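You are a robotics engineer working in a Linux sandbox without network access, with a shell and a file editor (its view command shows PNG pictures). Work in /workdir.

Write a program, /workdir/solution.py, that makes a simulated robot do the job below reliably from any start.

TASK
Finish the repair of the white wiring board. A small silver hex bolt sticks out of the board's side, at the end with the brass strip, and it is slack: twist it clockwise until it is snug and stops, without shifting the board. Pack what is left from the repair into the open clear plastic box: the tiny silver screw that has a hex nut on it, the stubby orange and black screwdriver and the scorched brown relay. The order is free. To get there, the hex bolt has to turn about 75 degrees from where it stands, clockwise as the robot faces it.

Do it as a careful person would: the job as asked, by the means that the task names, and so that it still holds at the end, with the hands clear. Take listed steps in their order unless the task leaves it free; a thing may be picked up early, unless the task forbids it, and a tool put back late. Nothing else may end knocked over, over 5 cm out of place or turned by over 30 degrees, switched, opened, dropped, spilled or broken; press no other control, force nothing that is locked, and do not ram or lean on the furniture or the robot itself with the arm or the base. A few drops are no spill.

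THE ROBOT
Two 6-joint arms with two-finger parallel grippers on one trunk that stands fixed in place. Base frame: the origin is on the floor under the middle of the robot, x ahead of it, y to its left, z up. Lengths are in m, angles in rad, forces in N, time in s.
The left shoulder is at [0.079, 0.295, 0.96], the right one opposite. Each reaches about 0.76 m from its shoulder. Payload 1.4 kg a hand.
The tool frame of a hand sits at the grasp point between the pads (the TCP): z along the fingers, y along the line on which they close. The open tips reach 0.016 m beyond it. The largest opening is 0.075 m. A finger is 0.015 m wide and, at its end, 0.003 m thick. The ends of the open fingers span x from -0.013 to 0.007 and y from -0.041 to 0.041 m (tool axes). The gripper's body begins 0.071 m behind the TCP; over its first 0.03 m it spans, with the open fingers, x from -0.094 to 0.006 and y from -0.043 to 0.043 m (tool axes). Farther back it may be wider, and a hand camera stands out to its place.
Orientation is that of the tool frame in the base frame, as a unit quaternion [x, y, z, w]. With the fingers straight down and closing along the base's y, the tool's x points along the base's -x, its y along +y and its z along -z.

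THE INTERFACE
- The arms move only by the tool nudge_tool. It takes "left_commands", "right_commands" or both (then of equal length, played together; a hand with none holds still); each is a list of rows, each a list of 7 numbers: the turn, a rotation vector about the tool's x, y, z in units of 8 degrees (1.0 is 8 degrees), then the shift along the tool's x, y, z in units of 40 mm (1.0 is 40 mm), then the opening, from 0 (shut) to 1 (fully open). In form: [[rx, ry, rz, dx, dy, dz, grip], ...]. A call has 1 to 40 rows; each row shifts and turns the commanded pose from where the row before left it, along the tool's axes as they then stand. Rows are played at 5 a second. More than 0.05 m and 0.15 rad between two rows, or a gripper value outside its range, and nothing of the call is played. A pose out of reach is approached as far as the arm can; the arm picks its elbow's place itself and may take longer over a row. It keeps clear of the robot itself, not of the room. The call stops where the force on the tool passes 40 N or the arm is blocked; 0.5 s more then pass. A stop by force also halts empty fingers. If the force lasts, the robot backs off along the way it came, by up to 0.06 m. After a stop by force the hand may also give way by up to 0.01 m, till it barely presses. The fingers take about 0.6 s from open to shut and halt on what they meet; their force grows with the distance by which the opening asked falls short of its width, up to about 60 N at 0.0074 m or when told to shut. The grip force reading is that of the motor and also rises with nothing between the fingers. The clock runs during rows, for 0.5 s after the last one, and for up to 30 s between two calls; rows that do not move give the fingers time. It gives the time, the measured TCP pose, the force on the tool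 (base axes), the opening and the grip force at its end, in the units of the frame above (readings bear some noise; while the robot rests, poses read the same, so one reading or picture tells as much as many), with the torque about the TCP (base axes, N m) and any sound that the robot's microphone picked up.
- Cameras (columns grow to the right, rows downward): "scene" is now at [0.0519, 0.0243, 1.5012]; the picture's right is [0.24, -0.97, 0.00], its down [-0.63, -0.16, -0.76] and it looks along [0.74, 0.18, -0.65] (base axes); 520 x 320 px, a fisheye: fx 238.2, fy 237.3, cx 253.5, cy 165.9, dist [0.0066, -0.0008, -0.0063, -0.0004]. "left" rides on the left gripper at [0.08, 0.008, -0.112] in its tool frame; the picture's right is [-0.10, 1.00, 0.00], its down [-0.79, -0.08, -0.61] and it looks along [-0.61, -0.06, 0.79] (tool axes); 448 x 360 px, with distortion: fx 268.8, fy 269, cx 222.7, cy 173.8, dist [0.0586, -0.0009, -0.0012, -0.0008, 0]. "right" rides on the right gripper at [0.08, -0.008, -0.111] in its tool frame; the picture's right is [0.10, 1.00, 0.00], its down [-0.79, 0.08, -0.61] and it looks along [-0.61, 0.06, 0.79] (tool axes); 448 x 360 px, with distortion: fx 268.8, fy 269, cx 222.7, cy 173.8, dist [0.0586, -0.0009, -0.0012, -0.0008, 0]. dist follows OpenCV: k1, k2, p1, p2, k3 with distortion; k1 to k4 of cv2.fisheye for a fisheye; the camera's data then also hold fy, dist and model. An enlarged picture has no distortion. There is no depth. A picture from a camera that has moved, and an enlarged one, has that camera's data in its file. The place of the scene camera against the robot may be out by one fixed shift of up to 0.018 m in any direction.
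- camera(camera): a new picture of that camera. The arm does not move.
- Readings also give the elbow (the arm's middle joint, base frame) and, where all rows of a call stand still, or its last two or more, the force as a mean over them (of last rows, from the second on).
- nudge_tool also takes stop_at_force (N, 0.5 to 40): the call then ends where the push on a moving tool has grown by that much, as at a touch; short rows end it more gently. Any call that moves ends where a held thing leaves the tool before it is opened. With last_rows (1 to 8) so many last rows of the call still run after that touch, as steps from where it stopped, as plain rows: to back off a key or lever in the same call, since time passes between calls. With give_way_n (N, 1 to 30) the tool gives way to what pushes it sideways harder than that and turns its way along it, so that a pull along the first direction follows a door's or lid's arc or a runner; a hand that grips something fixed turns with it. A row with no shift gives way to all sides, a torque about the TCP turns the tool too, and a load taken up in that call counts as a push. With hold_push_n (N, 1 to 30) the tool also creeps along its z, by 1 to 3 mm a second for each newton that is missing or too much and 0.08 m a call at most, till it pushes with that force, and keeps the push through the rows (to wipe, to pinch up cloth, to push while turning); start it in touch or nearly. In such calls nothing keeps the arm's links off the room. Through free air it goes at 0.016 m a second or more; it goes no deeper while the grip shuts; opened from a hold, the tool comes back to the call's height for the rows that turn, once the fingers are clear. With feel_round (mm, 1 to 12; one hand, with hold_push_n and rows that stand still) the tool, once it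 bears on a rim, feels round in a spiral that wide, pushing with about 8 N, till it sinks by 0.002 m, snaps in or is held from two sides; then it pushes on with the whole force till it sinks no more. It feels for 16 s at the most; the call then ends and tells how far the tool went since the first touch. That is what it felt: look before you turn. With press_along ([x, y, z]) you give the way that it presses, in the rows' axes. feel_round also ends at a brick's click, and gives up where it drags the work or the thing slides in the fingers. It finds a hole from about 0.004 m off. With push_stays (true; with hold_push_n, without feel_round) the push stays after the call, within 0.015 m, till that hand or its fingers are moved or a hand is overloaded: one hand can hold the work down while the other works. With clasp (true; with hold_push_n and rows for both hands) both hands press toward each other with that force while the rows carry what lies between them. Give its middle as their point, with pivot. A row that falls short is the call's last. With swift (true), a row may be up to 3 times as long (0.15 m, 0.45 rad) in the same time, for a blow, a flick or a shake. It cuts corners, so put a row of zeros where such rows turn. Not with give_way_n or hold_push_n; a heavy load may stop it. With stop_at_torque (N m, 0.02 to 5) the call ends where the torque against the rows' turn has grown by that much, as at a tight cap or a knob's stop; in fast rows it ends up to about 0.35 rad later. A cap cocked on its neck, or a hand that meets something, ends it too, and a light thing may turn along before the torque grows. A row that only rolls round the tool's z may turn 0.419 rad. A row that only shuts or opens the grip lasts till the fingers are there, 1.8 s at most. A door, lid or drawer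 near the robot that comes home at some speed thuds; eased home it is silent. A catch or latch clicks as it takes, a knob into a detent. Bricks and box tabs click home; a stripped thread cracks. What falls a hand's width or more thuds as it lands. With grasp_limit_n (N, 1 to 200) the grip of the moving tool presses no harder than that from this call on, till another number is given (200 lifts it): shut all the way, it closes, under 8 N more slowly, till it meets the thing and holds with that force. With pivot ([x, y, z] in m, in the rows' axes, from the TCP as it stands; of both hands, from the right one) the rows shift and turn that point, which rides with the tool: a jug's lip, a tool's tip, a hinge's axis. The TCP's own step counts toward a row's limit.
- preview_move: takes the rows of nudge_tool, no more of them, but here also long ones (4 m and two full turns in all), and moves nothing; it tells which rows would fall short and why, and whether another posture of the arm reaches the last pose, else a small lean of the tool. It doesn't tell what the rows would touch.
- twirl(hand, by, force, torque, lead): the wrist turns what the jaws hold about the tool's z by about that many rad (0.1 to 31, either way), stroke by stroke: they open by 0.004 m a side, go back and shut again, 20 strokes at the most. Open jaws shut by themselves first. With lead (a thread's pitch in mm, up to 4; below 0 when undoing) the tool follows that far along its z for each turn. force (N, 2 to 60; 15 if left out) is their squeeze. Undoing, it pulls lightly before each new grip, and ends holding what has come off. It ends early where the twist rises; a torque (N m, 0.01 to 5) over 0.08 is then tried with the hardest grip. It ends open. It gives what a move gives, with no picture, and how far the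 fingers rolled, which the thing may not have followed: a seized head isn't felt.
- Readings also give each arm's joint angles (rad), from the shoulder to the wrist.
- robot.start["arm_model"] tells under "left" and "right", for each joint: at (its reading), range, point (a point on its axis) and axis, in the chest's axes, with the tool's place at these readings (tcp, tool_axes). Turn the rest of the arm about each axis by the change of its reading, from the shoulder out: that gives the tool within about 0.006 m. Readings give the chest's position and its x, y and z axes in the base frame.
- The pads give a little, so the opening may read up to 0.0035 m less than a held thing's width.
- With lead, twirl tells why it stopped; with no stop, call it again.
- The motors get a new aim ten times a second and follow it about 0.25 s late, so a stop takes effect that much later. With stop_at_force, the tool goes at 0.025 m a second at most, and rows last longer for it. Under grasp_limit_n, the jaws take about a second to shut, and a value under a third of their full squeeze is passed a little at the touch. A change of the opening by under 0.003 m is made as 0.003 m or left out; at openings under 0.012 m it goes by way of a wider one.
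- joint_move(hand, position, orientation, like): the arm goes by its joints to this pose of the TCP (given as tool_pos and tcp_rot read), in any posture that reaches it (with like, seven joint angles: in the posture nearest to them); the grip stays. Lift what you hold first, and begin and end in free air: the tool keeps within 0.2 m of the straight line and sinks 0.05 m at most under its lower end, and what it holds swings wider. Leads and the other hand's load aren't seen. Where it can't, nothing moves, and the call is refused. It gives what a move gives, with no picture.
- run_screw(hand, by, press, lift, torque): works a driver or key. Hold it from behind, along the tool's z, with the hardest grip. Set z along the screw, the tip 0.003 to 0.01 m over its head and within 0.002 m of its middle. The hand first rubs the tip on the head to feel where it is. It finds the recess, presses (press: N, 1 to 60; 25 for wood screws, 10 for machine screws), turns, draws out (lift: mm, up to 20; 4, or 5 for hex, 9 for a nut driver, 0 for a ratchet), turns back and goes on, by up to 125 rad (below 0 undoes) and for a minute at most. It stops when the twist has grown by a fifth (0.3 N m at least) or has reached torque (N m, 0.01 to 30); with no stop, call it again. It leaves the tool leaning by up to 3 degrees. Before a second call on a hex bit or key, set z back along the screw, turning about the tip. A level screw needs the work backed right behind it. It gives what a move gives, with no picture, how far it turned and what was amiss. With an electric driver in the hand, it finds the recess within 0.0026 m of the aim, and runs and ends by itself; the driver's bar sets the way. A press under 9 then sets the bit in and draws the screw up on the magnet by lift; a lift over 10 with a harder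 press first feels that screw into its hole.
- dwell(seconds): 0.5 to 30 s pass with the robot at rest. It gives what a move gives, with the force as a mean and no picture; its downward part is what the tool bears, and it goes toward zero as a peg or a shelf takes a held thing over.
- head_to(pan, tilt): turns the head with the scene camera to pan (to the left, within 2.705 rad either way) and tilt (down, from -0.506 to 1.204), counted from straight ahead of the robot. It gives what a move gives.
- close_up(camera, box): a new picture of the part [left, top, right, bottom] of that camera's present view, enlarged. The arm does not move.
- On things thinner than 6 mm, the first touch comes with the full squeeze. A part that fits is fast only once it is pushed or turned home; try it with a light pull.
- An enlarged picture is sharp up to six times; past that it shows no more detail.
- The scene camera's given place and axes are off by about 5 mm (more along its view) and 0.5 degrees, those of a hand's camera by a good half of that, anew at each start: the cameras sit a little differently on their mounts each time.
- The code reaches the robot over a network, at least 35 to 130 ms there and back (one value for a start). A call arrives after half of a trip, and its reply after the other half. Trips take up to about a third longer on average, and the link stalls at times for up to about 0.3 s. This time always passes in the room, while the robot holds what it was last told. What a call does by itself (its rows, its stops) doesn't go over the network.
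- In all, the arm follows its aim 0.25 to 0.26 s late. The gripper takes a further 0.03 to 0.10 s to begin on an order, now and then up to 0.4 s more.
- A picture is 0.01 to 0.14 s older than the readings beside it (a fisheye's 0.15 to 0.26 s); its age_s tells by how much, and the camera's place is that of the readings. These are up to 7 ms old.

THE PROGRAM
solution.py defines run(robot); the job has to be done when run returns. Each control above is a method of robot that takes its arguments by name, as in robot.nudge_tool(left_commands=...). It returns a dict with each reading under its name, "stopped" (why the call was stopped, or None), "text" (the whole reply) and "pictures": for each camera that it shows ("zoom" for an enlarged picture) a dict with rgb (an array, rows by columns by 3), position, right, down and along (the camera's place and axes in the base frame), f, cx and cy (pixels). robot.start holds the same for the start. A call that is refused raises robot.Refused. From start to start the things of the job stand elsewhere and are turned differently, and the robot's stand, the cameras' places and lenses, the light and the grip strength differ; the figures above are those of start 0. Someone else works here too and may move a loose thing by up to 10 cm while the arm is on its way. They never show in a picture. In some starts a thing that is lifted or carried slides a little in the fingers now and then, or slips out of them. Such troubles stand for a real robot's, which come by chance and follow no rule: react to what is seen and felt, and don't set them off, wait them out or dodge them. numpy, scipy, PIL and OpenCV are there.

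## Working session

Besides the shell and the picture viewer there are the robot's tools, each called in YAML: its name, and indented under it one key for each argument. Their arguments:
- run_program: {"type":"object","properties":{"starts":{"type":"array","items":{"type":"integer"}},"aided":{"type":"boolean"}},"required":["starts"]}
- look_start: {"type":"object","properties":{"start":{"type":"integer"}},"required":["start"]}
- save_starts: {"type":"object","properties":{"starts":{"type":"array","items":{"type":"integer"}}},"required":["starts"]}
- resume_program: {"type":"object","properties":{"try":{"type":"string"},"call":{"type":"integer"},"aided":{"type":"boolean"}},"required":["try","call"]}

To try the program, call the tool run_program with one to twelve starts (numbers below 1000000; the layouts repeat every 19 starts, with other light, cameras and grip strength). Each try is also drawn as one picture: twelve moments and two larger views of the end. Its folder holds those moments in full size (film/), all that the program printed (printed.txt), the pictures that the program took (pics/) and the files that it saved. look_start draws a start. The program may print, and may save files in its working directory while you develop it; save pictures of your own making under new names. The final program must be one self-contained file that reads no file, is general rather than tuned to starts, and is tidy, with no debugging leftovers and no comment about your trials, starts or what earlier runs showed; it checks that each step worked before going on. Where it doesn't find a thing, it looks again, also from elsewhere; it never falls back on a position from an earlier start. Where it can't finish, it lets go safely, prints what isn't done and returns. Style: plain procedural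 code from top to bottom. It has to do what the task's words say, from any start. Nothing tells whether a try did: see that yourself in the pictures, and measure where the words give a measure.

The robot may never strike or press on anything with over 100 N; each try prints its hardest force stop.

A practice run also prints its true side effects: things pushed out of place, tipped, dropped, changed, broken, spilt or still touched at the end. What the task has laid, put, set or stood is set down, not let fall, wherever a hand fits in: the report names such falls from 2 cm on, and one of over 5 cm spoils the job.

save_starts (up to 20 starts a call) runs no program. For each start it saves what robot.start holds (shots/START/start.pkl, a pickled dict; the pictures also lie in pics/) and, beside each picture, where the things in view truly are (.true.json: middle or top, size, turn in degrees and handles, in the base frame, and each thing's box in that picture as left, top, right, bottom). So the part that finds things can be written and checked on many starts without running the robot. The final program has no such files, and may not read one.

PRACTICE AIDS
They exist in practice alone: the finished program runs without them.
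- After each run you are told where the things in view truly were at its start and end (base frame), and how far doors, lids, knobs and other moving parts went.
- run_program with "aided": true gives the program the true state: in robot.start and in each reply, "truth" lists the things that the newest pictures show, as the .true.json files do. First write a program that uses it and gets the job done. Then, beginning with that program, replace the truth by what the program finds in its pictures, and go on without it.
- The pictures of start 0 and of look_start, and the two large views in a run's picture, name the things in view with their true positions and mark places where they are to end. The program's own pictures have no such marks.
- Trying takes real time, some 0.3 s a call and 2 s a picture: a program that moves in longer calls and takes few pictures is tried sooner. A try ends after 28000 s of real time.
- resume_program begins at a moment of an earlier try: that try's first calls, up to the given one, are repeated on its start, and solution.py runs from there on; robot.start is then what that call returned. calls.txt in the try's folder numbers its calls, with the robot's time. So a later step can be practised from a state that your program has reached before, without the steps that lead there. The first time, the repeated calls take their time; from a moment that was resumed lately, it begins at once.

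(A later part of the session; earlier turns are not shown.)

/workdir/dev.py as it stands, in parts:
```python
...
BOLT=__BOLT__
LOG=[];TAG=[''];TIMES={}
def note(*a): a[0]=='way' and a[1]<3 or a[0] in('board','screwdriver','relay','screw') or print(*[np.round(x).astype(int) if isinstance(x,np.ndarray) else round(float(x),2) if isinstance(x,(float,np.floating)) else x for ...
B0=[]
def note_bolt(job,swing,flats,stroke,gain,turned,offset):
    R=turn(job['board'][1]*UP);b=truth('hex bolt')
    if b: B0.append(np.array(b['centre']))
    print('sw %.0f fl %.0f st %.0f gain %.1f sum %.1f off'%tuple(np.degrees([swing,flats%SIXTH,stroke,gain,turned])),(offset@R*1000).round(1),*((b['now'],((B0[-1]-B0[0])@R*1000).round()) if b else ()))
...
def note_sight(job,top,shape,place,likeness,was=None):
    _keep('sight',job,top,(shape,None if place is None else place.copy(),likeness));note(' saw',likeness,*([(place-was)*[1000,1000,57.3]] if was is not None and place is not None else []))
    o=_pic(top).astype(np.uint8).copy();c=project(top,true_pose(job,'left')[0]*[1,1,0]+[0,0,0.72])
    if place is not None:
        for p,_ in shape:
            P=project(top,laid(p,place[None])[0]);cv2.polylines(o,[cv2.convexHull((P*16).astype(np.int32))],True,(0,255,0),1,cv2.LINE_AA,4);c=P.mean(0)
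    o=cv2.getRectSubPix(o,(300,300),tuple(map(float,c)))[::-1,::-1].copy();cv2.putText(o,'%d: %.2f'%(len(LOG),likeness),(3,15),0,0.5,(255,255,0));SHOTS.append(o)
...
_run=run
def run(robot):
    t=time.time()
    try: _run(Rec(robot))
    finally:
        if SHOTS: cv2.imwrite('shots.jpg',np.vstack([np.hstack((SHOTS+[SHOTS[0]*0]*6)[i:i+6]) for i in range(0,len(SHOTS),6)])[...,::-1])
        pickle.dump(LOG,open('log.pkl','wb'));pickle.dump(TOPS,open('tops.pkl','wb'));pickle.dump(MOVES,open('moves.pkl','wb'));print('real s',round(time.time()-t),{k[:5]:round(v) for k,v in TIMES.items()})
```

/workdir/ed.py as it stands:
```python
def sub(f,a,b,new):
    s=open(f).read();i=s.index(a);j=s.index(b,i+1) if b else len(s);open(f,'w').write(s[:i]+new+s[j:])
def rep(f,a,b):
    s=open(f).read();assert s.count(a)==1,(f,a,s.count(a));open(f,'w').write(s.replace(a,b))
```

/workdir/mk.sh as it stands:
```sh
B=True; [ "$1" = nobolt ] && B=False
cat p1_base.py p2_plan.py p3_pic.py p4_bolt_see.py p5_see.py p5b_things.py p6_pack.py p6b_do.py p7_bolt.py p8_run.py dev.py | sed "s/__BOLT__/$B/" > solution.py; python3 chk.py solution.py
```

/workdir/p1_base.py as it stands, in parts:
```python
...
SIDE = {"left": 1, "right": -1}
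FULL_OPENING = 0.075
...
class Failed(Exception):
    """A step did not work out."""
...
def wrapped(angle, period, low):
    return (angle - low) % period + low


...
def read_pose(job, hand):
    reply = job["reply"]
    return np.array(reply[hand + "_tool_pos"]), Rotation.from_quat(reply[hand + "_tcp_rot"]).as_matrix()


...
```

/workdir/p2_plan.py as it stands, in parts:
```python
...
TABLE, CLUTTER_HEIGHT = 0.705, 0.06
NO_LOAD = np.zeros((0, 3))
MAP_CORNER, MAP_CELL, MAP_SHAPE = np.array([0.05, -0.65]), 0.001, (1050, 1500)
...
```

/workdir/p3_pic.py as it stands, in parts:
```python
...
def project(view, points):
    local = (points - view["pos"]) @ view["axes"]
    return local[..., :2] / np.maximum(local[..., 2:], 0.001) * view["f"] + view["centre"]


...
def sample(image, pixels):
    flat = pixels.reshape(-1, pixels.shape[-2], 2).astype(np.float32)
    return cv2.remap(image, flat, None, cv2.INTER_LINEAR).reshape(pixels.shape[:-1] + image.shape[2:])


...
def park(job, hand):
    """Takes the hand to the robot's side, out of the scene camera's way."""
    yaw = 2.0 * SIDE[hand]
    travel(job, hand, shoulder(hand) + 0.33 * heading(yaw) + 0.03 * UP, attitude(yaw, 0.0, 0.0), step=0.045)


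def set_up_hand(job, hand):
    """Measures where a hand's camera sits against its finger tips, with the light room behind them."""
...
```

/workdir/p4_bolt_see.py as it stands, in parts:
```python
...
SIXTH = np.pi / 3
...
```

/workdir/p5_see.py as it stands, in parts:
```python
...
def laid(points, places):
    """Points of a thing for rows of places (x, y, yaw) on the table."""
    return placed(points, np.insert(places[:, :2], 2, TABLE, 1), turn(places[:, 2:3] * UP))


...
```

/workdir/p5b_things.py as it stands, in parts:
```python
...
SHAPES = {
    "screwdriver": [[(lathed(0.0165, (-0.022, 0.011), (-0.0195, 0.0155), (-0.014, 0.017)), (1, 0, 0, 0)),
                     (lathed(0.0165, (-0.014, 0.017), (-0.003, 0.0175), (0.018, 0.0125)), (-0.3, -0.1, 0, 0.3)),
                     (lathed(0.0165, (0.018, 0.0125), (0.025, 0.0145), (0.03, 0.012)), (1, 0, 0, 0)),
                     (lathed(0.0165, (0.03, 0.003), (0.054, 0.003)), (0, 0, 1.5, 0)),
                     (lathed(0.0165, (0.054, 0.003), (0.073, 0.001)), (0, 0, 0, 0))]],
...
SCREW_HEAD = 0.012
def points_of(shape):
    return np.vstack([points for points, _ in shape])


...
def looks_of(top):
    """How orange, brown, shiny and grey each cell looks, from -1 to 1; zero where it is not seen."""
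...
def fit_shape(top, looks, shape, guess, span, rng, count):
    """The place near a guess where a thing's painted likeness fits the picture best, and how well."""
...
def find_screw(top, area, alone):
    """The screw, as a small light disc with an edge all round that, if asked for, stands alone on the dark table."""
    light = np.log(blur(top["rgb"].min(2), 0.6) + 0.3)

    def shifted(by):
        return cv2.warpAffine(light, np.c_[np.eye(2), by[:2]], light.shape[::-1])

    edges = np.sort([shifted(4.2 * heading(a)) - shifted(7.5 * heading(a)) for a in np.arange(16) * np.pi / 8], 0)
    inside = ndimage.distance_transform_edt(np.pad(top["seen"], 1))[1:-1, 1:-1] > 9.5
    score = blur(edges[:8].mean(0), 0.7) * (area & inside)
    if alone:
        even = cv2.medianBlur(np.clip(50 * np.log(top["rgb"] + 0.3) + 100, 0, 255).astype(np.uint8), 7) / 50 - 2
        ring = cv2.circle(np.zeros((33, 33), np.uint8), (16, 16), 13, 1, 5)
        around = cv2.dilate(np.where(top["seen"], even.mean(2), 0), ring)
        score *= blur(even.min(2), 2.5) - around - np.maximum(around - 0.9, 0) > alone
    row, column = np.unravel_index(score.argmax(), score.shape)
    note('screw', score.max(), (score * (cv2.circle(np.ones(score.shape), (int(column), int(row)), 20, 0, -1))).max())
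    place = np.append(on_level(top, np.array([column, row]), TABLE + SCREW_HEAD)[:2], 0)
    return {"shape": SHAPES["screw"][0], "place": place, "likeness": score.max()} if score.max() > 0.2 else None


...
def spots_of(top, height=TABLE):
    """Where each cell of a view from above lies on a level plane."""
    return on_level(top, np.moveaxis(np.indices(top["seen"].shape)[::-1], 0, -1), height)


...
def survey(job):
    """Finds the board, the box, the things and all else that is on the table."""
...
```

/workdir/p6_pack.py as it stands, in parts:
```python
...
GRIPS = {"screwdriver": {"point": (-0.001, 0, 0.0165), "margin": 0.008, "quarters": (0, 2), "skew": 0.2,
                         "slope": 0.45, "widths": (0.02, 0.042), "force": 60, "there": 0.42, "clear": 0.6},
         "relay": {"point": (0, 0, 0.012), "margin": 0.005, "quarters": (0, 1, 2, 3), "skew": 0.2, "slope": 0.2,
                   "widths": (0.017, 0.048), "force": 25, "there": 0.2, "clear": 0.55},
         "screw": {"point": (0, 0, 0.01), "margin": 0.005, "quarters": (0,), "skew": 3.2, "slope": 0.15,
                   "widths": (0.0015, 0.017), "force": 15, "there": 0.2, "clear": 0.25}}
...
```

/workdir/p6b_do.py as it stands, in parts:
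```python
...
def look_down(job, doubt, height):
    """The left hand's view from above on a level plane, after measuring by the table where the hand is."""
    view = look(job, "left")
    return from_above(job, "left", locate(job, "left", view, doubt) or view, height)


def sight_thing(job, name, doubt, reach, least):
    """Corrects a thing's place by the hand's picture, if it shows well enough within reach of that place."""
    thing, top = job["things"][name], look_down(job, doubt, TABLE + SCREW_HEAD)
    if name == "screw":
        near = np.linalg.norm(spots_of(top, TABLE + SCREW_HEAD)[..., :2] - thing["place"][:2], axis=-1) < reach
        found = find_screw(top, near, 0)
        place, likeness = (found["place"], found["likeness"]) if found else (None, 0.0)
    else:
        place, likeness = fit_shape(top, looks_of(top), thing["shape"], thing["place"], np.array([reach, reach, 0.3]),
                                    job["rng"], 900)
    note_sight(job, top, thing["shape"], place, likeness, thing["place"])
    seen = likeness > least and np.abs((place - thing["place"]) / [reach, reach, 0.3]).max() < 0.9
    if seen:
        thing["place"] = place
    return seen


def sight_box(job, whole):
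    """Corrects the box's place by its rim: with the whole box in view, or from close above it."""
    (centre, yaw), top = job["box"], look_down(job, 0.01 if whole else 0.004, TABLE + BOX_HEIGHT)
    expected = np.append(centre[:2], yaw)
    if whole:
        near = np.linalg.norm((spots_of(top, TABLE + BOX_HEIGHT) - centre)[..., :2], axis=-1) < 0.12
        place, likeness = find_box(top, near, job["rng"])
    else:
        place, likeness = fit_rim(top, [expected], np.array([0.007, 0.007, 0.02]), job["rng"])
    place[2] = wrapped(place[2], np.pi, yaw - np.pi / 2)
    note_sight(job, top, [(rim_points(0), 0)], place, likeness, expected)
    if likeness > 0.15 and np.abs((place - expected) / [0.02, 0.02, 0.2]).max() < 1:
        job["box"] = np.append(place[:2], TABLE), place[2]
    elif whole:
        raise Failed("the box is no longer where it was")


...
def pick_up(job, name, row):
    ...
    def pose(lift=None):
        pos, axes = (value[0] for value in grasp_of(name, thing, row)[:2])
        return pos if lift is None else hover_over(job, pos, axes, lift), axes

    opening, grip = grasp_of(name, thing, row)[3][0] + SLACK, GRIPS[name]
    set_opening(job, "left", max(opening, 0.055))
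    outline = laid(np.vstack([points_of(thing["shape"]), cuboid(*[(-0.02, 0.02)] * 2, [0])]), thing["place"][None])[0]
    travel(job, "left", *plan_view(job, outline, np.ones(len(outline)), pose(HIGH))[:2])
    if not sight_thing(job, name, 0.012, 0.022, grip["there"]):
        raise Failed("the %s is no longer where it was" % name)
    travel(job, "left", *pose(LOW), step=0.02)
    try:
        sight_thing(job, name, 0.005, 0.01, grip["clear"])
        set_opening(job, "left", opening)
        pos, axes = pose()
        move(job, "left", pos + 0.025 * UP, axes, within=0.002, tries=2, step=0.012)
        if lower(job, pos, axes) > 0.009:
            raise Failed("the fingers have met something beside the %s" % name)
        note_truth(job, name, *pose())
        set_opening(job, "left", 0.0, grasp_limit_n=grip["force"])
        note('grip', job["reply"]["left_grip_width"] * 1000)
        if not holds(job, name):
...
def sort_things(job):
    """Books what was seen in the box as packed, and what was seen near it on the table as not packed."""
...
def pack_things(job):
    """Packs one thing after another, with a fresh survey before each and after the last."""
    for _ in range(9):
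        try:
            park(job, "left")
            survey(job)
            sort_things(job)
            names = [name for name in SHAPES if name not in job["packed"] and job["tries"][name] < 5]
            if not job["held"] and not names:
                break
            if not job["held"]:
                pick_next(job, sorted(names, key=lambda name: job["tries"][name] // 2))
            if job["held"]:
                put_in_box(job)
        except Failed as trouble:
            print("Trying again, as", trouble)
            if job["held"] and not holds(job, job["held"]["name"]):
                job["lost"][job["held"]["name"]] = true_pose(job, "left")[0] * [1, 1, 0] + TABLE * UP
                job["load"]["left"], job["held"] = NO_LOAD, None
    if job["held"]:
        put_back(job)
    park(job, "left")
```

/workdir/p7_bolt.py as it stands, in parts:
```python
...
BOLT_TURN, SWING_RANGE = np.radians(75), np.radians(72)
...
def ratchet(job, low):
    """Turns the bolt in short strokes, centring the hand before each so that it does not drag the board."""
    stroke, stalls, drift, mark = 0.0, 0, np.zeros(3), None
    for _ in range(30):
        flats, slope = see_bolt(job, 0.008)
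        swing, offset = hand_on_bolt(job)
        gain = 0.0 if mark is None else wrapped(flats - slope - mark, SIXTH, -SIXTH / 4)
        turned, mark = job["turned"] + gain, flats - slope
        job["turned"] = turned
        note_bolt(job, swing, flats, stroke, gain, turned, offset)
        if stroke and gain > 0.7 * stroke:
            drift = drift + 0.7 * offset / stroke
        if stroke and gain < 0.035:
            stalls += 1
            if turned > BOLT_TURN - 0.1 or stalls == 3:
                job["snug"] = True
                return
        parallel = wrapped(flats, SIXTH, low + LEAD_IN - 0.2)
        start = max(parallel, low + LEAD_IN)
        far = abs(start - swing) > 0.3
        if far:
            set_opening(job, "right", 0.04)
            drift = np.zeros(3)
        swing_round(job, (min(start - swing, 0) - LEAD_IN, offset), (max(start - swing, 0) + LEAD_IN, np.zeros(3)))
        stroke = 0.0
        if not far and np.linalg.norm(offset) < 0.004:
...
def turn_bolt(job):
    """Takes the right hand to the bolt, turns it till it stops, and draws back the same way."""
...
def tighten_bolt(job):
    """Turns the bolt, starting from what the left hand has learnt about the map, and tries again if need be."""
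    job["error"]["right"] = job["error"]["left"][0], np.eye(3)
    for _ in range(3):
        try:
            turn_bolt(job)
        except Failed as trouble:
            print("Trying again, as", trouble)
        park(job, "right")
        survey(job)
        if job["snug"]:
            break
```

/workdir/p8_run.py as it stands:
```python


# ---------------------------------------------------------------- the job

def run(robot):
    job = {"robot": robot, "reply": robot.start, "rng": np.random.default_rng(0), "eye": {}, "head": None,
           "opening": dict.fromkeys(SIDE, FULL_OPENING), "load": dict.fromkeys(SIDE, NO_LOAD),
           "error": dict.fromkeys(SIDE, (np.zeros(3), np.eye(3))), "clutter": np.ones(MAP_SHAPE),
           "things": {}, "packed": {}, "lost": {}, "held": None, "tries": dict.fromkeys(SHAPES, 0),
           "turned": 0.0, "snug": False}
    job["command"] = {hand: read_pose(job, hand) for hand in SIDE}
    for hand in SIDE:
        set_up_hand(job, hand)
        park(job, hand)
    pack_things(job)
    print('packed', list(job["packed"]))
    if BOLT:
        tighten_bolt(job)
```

View /workdir/v/a.png

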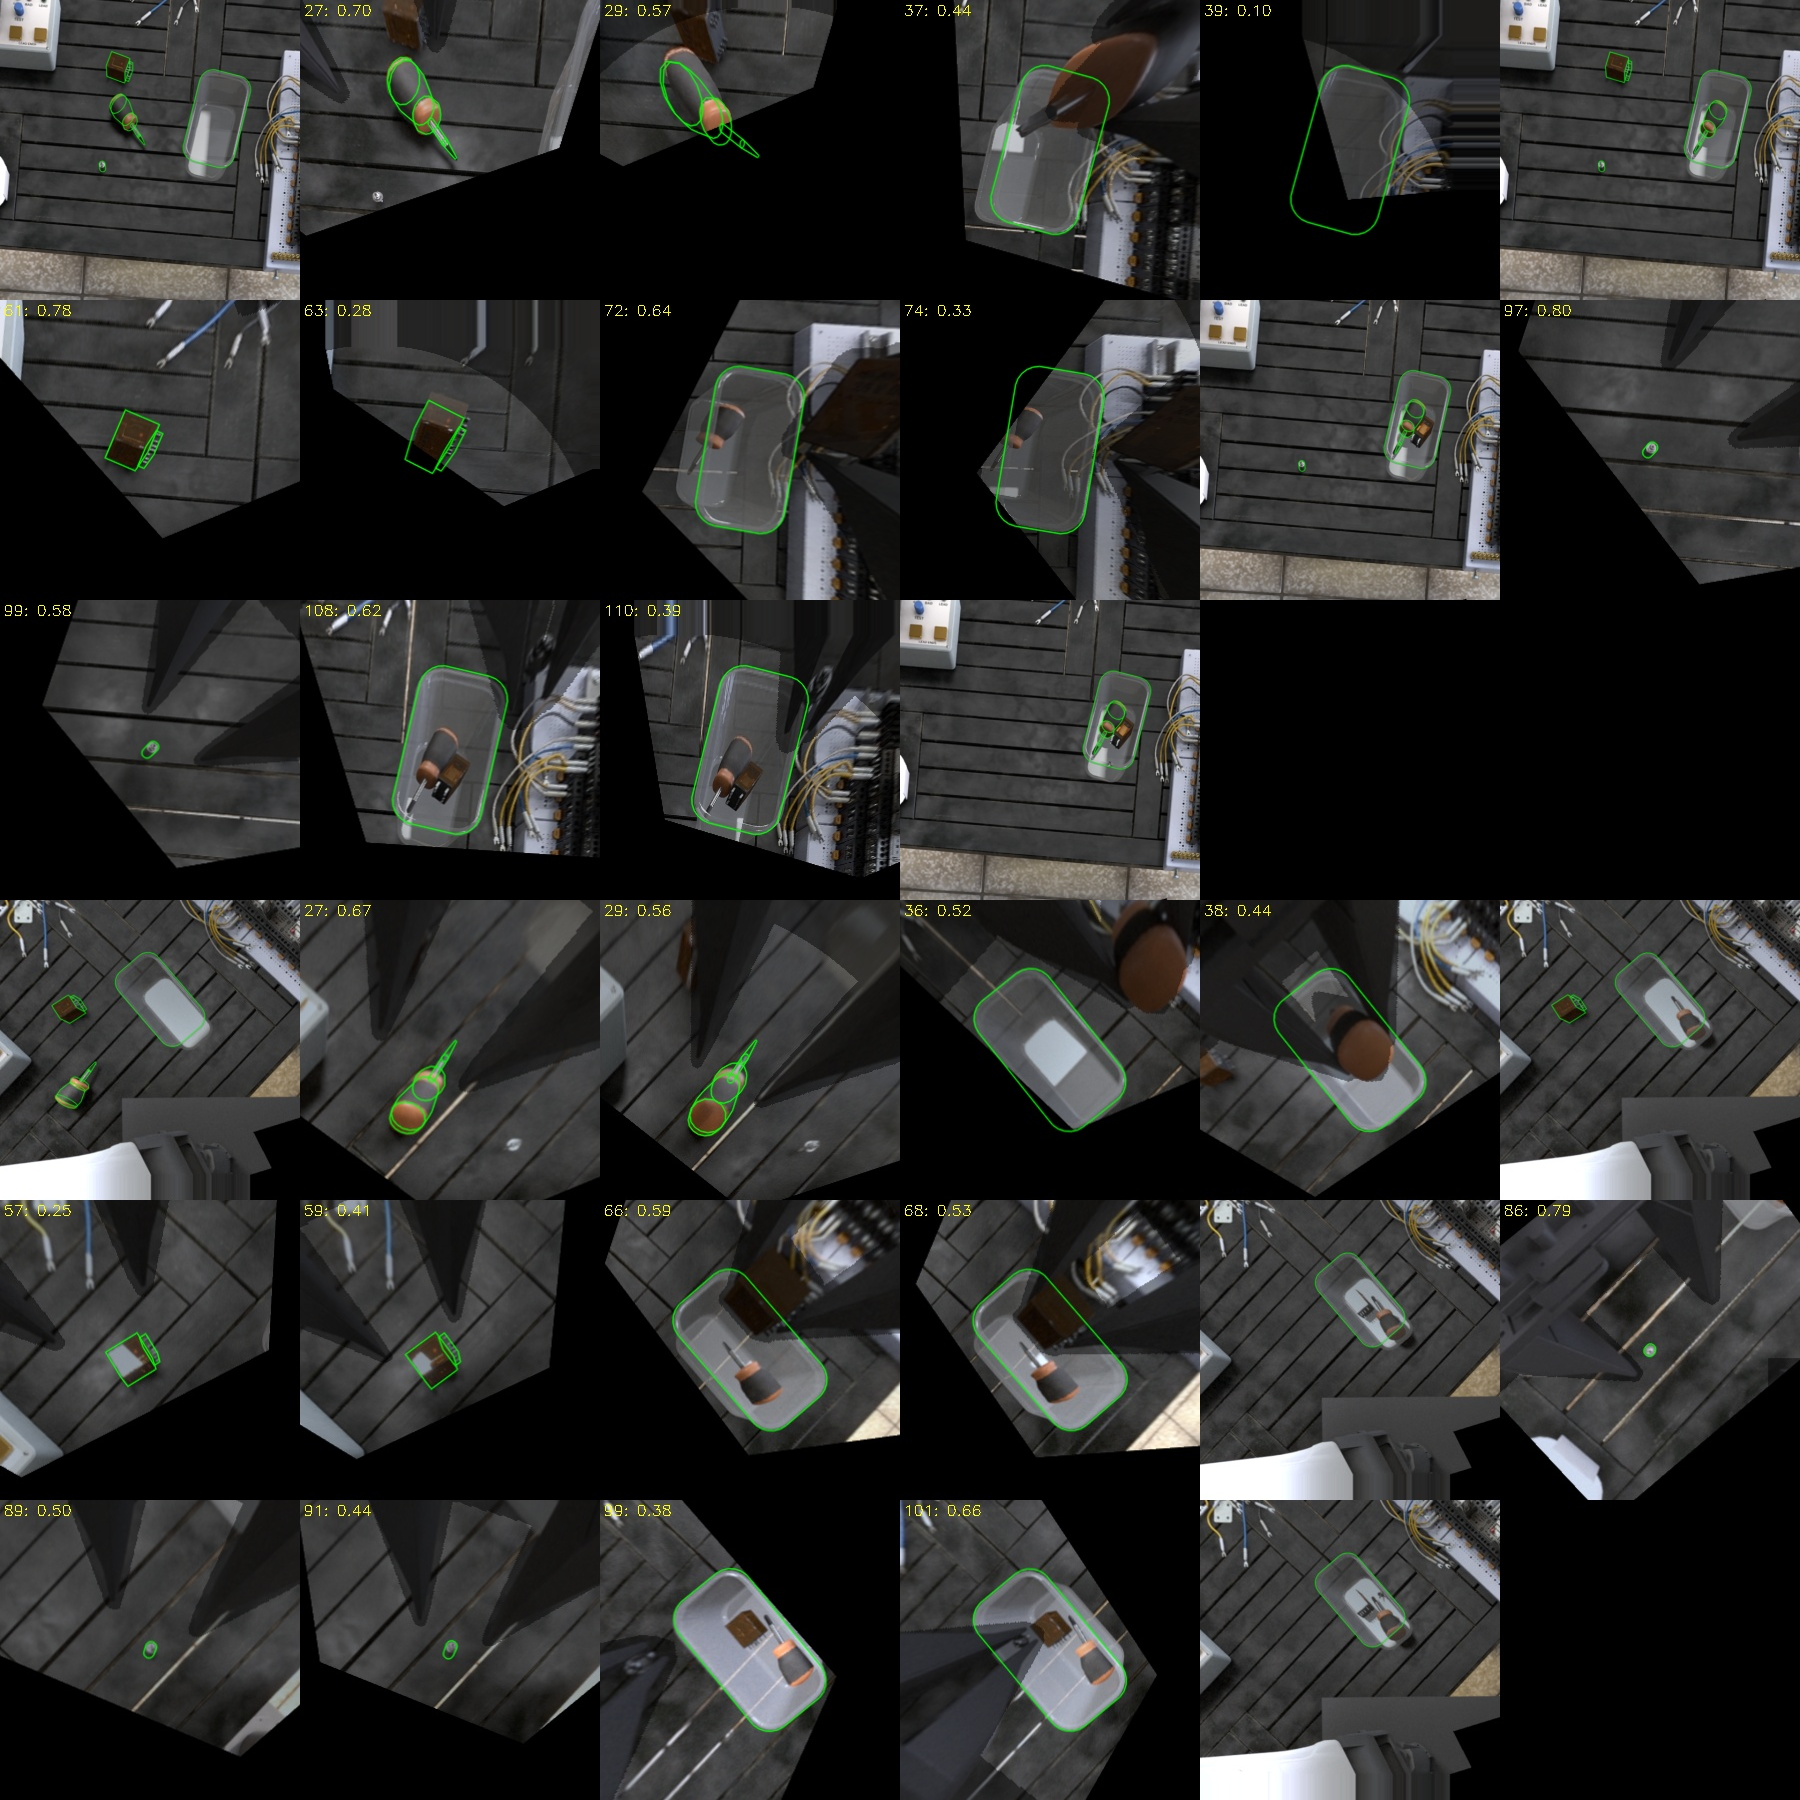

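```bash
cd /workdir && python3 - <<'E'
from ed import *
sub('p6b_do.py','def sight_thing','def sight_box','''def sight_thing(job, name, doubt, reach):
    """Checks in the hand's picture that a thing is within reach of its place; gives where and how clearly."""
    thing, top = job["things"][name], look_down(job, doubt, TABLE + SCREW_HEAD)
    if name == "screw":
        near = np.linalg.norm(spots_of(top, TABLE + SCREW_HEAD)[..., :2] - thing["place"][:2], axis=-1) < reach
        found = find_screw(top, near, 0)
        place, likeness = (found["place"], found["likeness"]) if found else (thing["place"], 0.0)
    else:
        place, likeness = fit_shape(top, looks_of(top), thing["shape"], thing["place"], np.array([reach, reach, 0.3]),
                                    job["rng"], 900)
    note_sight(job, top, thing["shape"], place, likeness, thing["place"])
    shown = sample(top["seen"].astype(np.float32), project(top, laid(points_of(thing["shape"]), place[None]))).mean()
    if likeness < GRIPS[name]["there"] * shown:
        raise Failed("the %s is no longer where it was" % name)
    return place, likeness * (np.abs((place - thing["place"]) / [reach, reach, 0.3]).max() < 0.9)


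''')
rep('p6b_do.py','''    if not sight_thing(job, name, 0.012, 0.022, grip["there"]):
        raise Failed("the %s is no longer where it was" % name)
''','''    thing["place"], likeness = sight_thing(job, name, 0.012, 0.022)
    if likeness < grip["there"]:
        raise Failed("the %s does not show clearly" % name)
''')
rep('p6b_do.py','''        sight_thing(job, name, 0.005, 0.01, grip["clear"])
''','''        place, likeness = sight_thing(job, name, 0.005, 0.01)
        if likeness > grip["clear"]:
            thing["place"] = place
''')
rep('p6_pack.py','"there": 0.42, "clear": 0.6}','"there": 0.38, "clear": 0.62}')
rep('p6_pack.py','"there": 0.2, "clear": 0.55}','"there": 0.1, "clear": 0.55}')
rep('p6b_do.py','range(9)','range(16)')
rep('p7_bolt.py','stroke, stalls, drift, mark = 0.0, 0, np.zeros(3), None','stroke, stalls, drift = 0.0, 0, np.zeros(3)')
sub('p7_bolt.py','        gain = 0.0 if mark','        note_bolt','''        gain = wrapped(flats - slope - job.setdefault("flats", flats - slope), SIXTH, -SIXTH / 4)
        job["turned"] = turned = job["turned"] + gain
        job["flats"] = flats - slope
''')
sub('p7_bolt.py','            if turned > BOLT_TURN - 0.1 or','        parallel =','''            if turned > BOLT_TURN - 0.1 or stalls == 3:
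                job["snug"] = turned > BOLT_TURN - 0.25
                return
''')
rep('p7_bolt.py','''        if job["snug"]:
            break
''','''        if job["snug"]:
            break
''')
sub('p7_bolt.py','''    for _ in range(3):
        try:
            turn_bolt''',None,'''    for _ in range(3):
        survey(job)
        job.setdefault("board before", job["board"])
        try:
            turn_bolt(job)
        except Failed as trouble:
            print("Trying again, as", trouble)
        park(job, "right")
        if job["snug"]:
            break
''')
sub('p8_run.py','def run(robot)','def run(robot)'[:0] or None,'''def report(job):
    """Prints what is not done."""
    undone = ["the %s is not in the box" % name for name in SHAPES if name not in job["packed"]]
    if not job["snug"]:
        undone.append("the bolt is not known to be snug, it has turned by %.0f degrees" % np.degrees(job["turned"]))
    if "board before" in job and np.linalg.norm(job["board"][0] - job["board before"][0]) > 0.006:
        undone.append("the board has not stayed in its place")
    print("Not done: " + "; ".join(undone) + "." if undone else "The bolt is snug and the three things are in the box.")


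def run(robot):
    job = {"robot": robot, "reply": robot.start, "rng": np.random.default_rng(0), "eye": {}, "head": None,
           "opening": dict.fromkeys(SIDE, FULL_OPENING), "load": dict.fromkeys(SIDE, NO_LOAD),
           "error": dict.fromkeys(SIDE, (np.zeros(3), np.eye(3))), "clutter": np.ones(MAP_SHAPE),
           "things": {}, "packed": {}, "lost": {}, "held": None, "tries": dict.fromkeys(SHAPES, 0),
           "turned": 0.0, "snug": False}
    job["command"] = {hand: read_pose(job, hand) for hand in SIDE}
    try:
        for hand in SIDE:
            set_up_hand(job, hand)
            park(job, hand)
        pack_things(job)
        if BOLT: tighten_bolt(job)
        survey(job)
        sort_things(job)
    except (Failed, robot.Refused) as trouble:
        print("Giving up, as", trouble)
    report(job)
''')
# quieter dev prints
rep('dev.py',"a[0] in('board','screwdriver','relay','screw')","a[0] in('board','screwdriver','relay','screw','view','mount')")
E
sh mk.sh
```

```text
unused ['NM', 'VERB', 'tag'] 1572 lines
```

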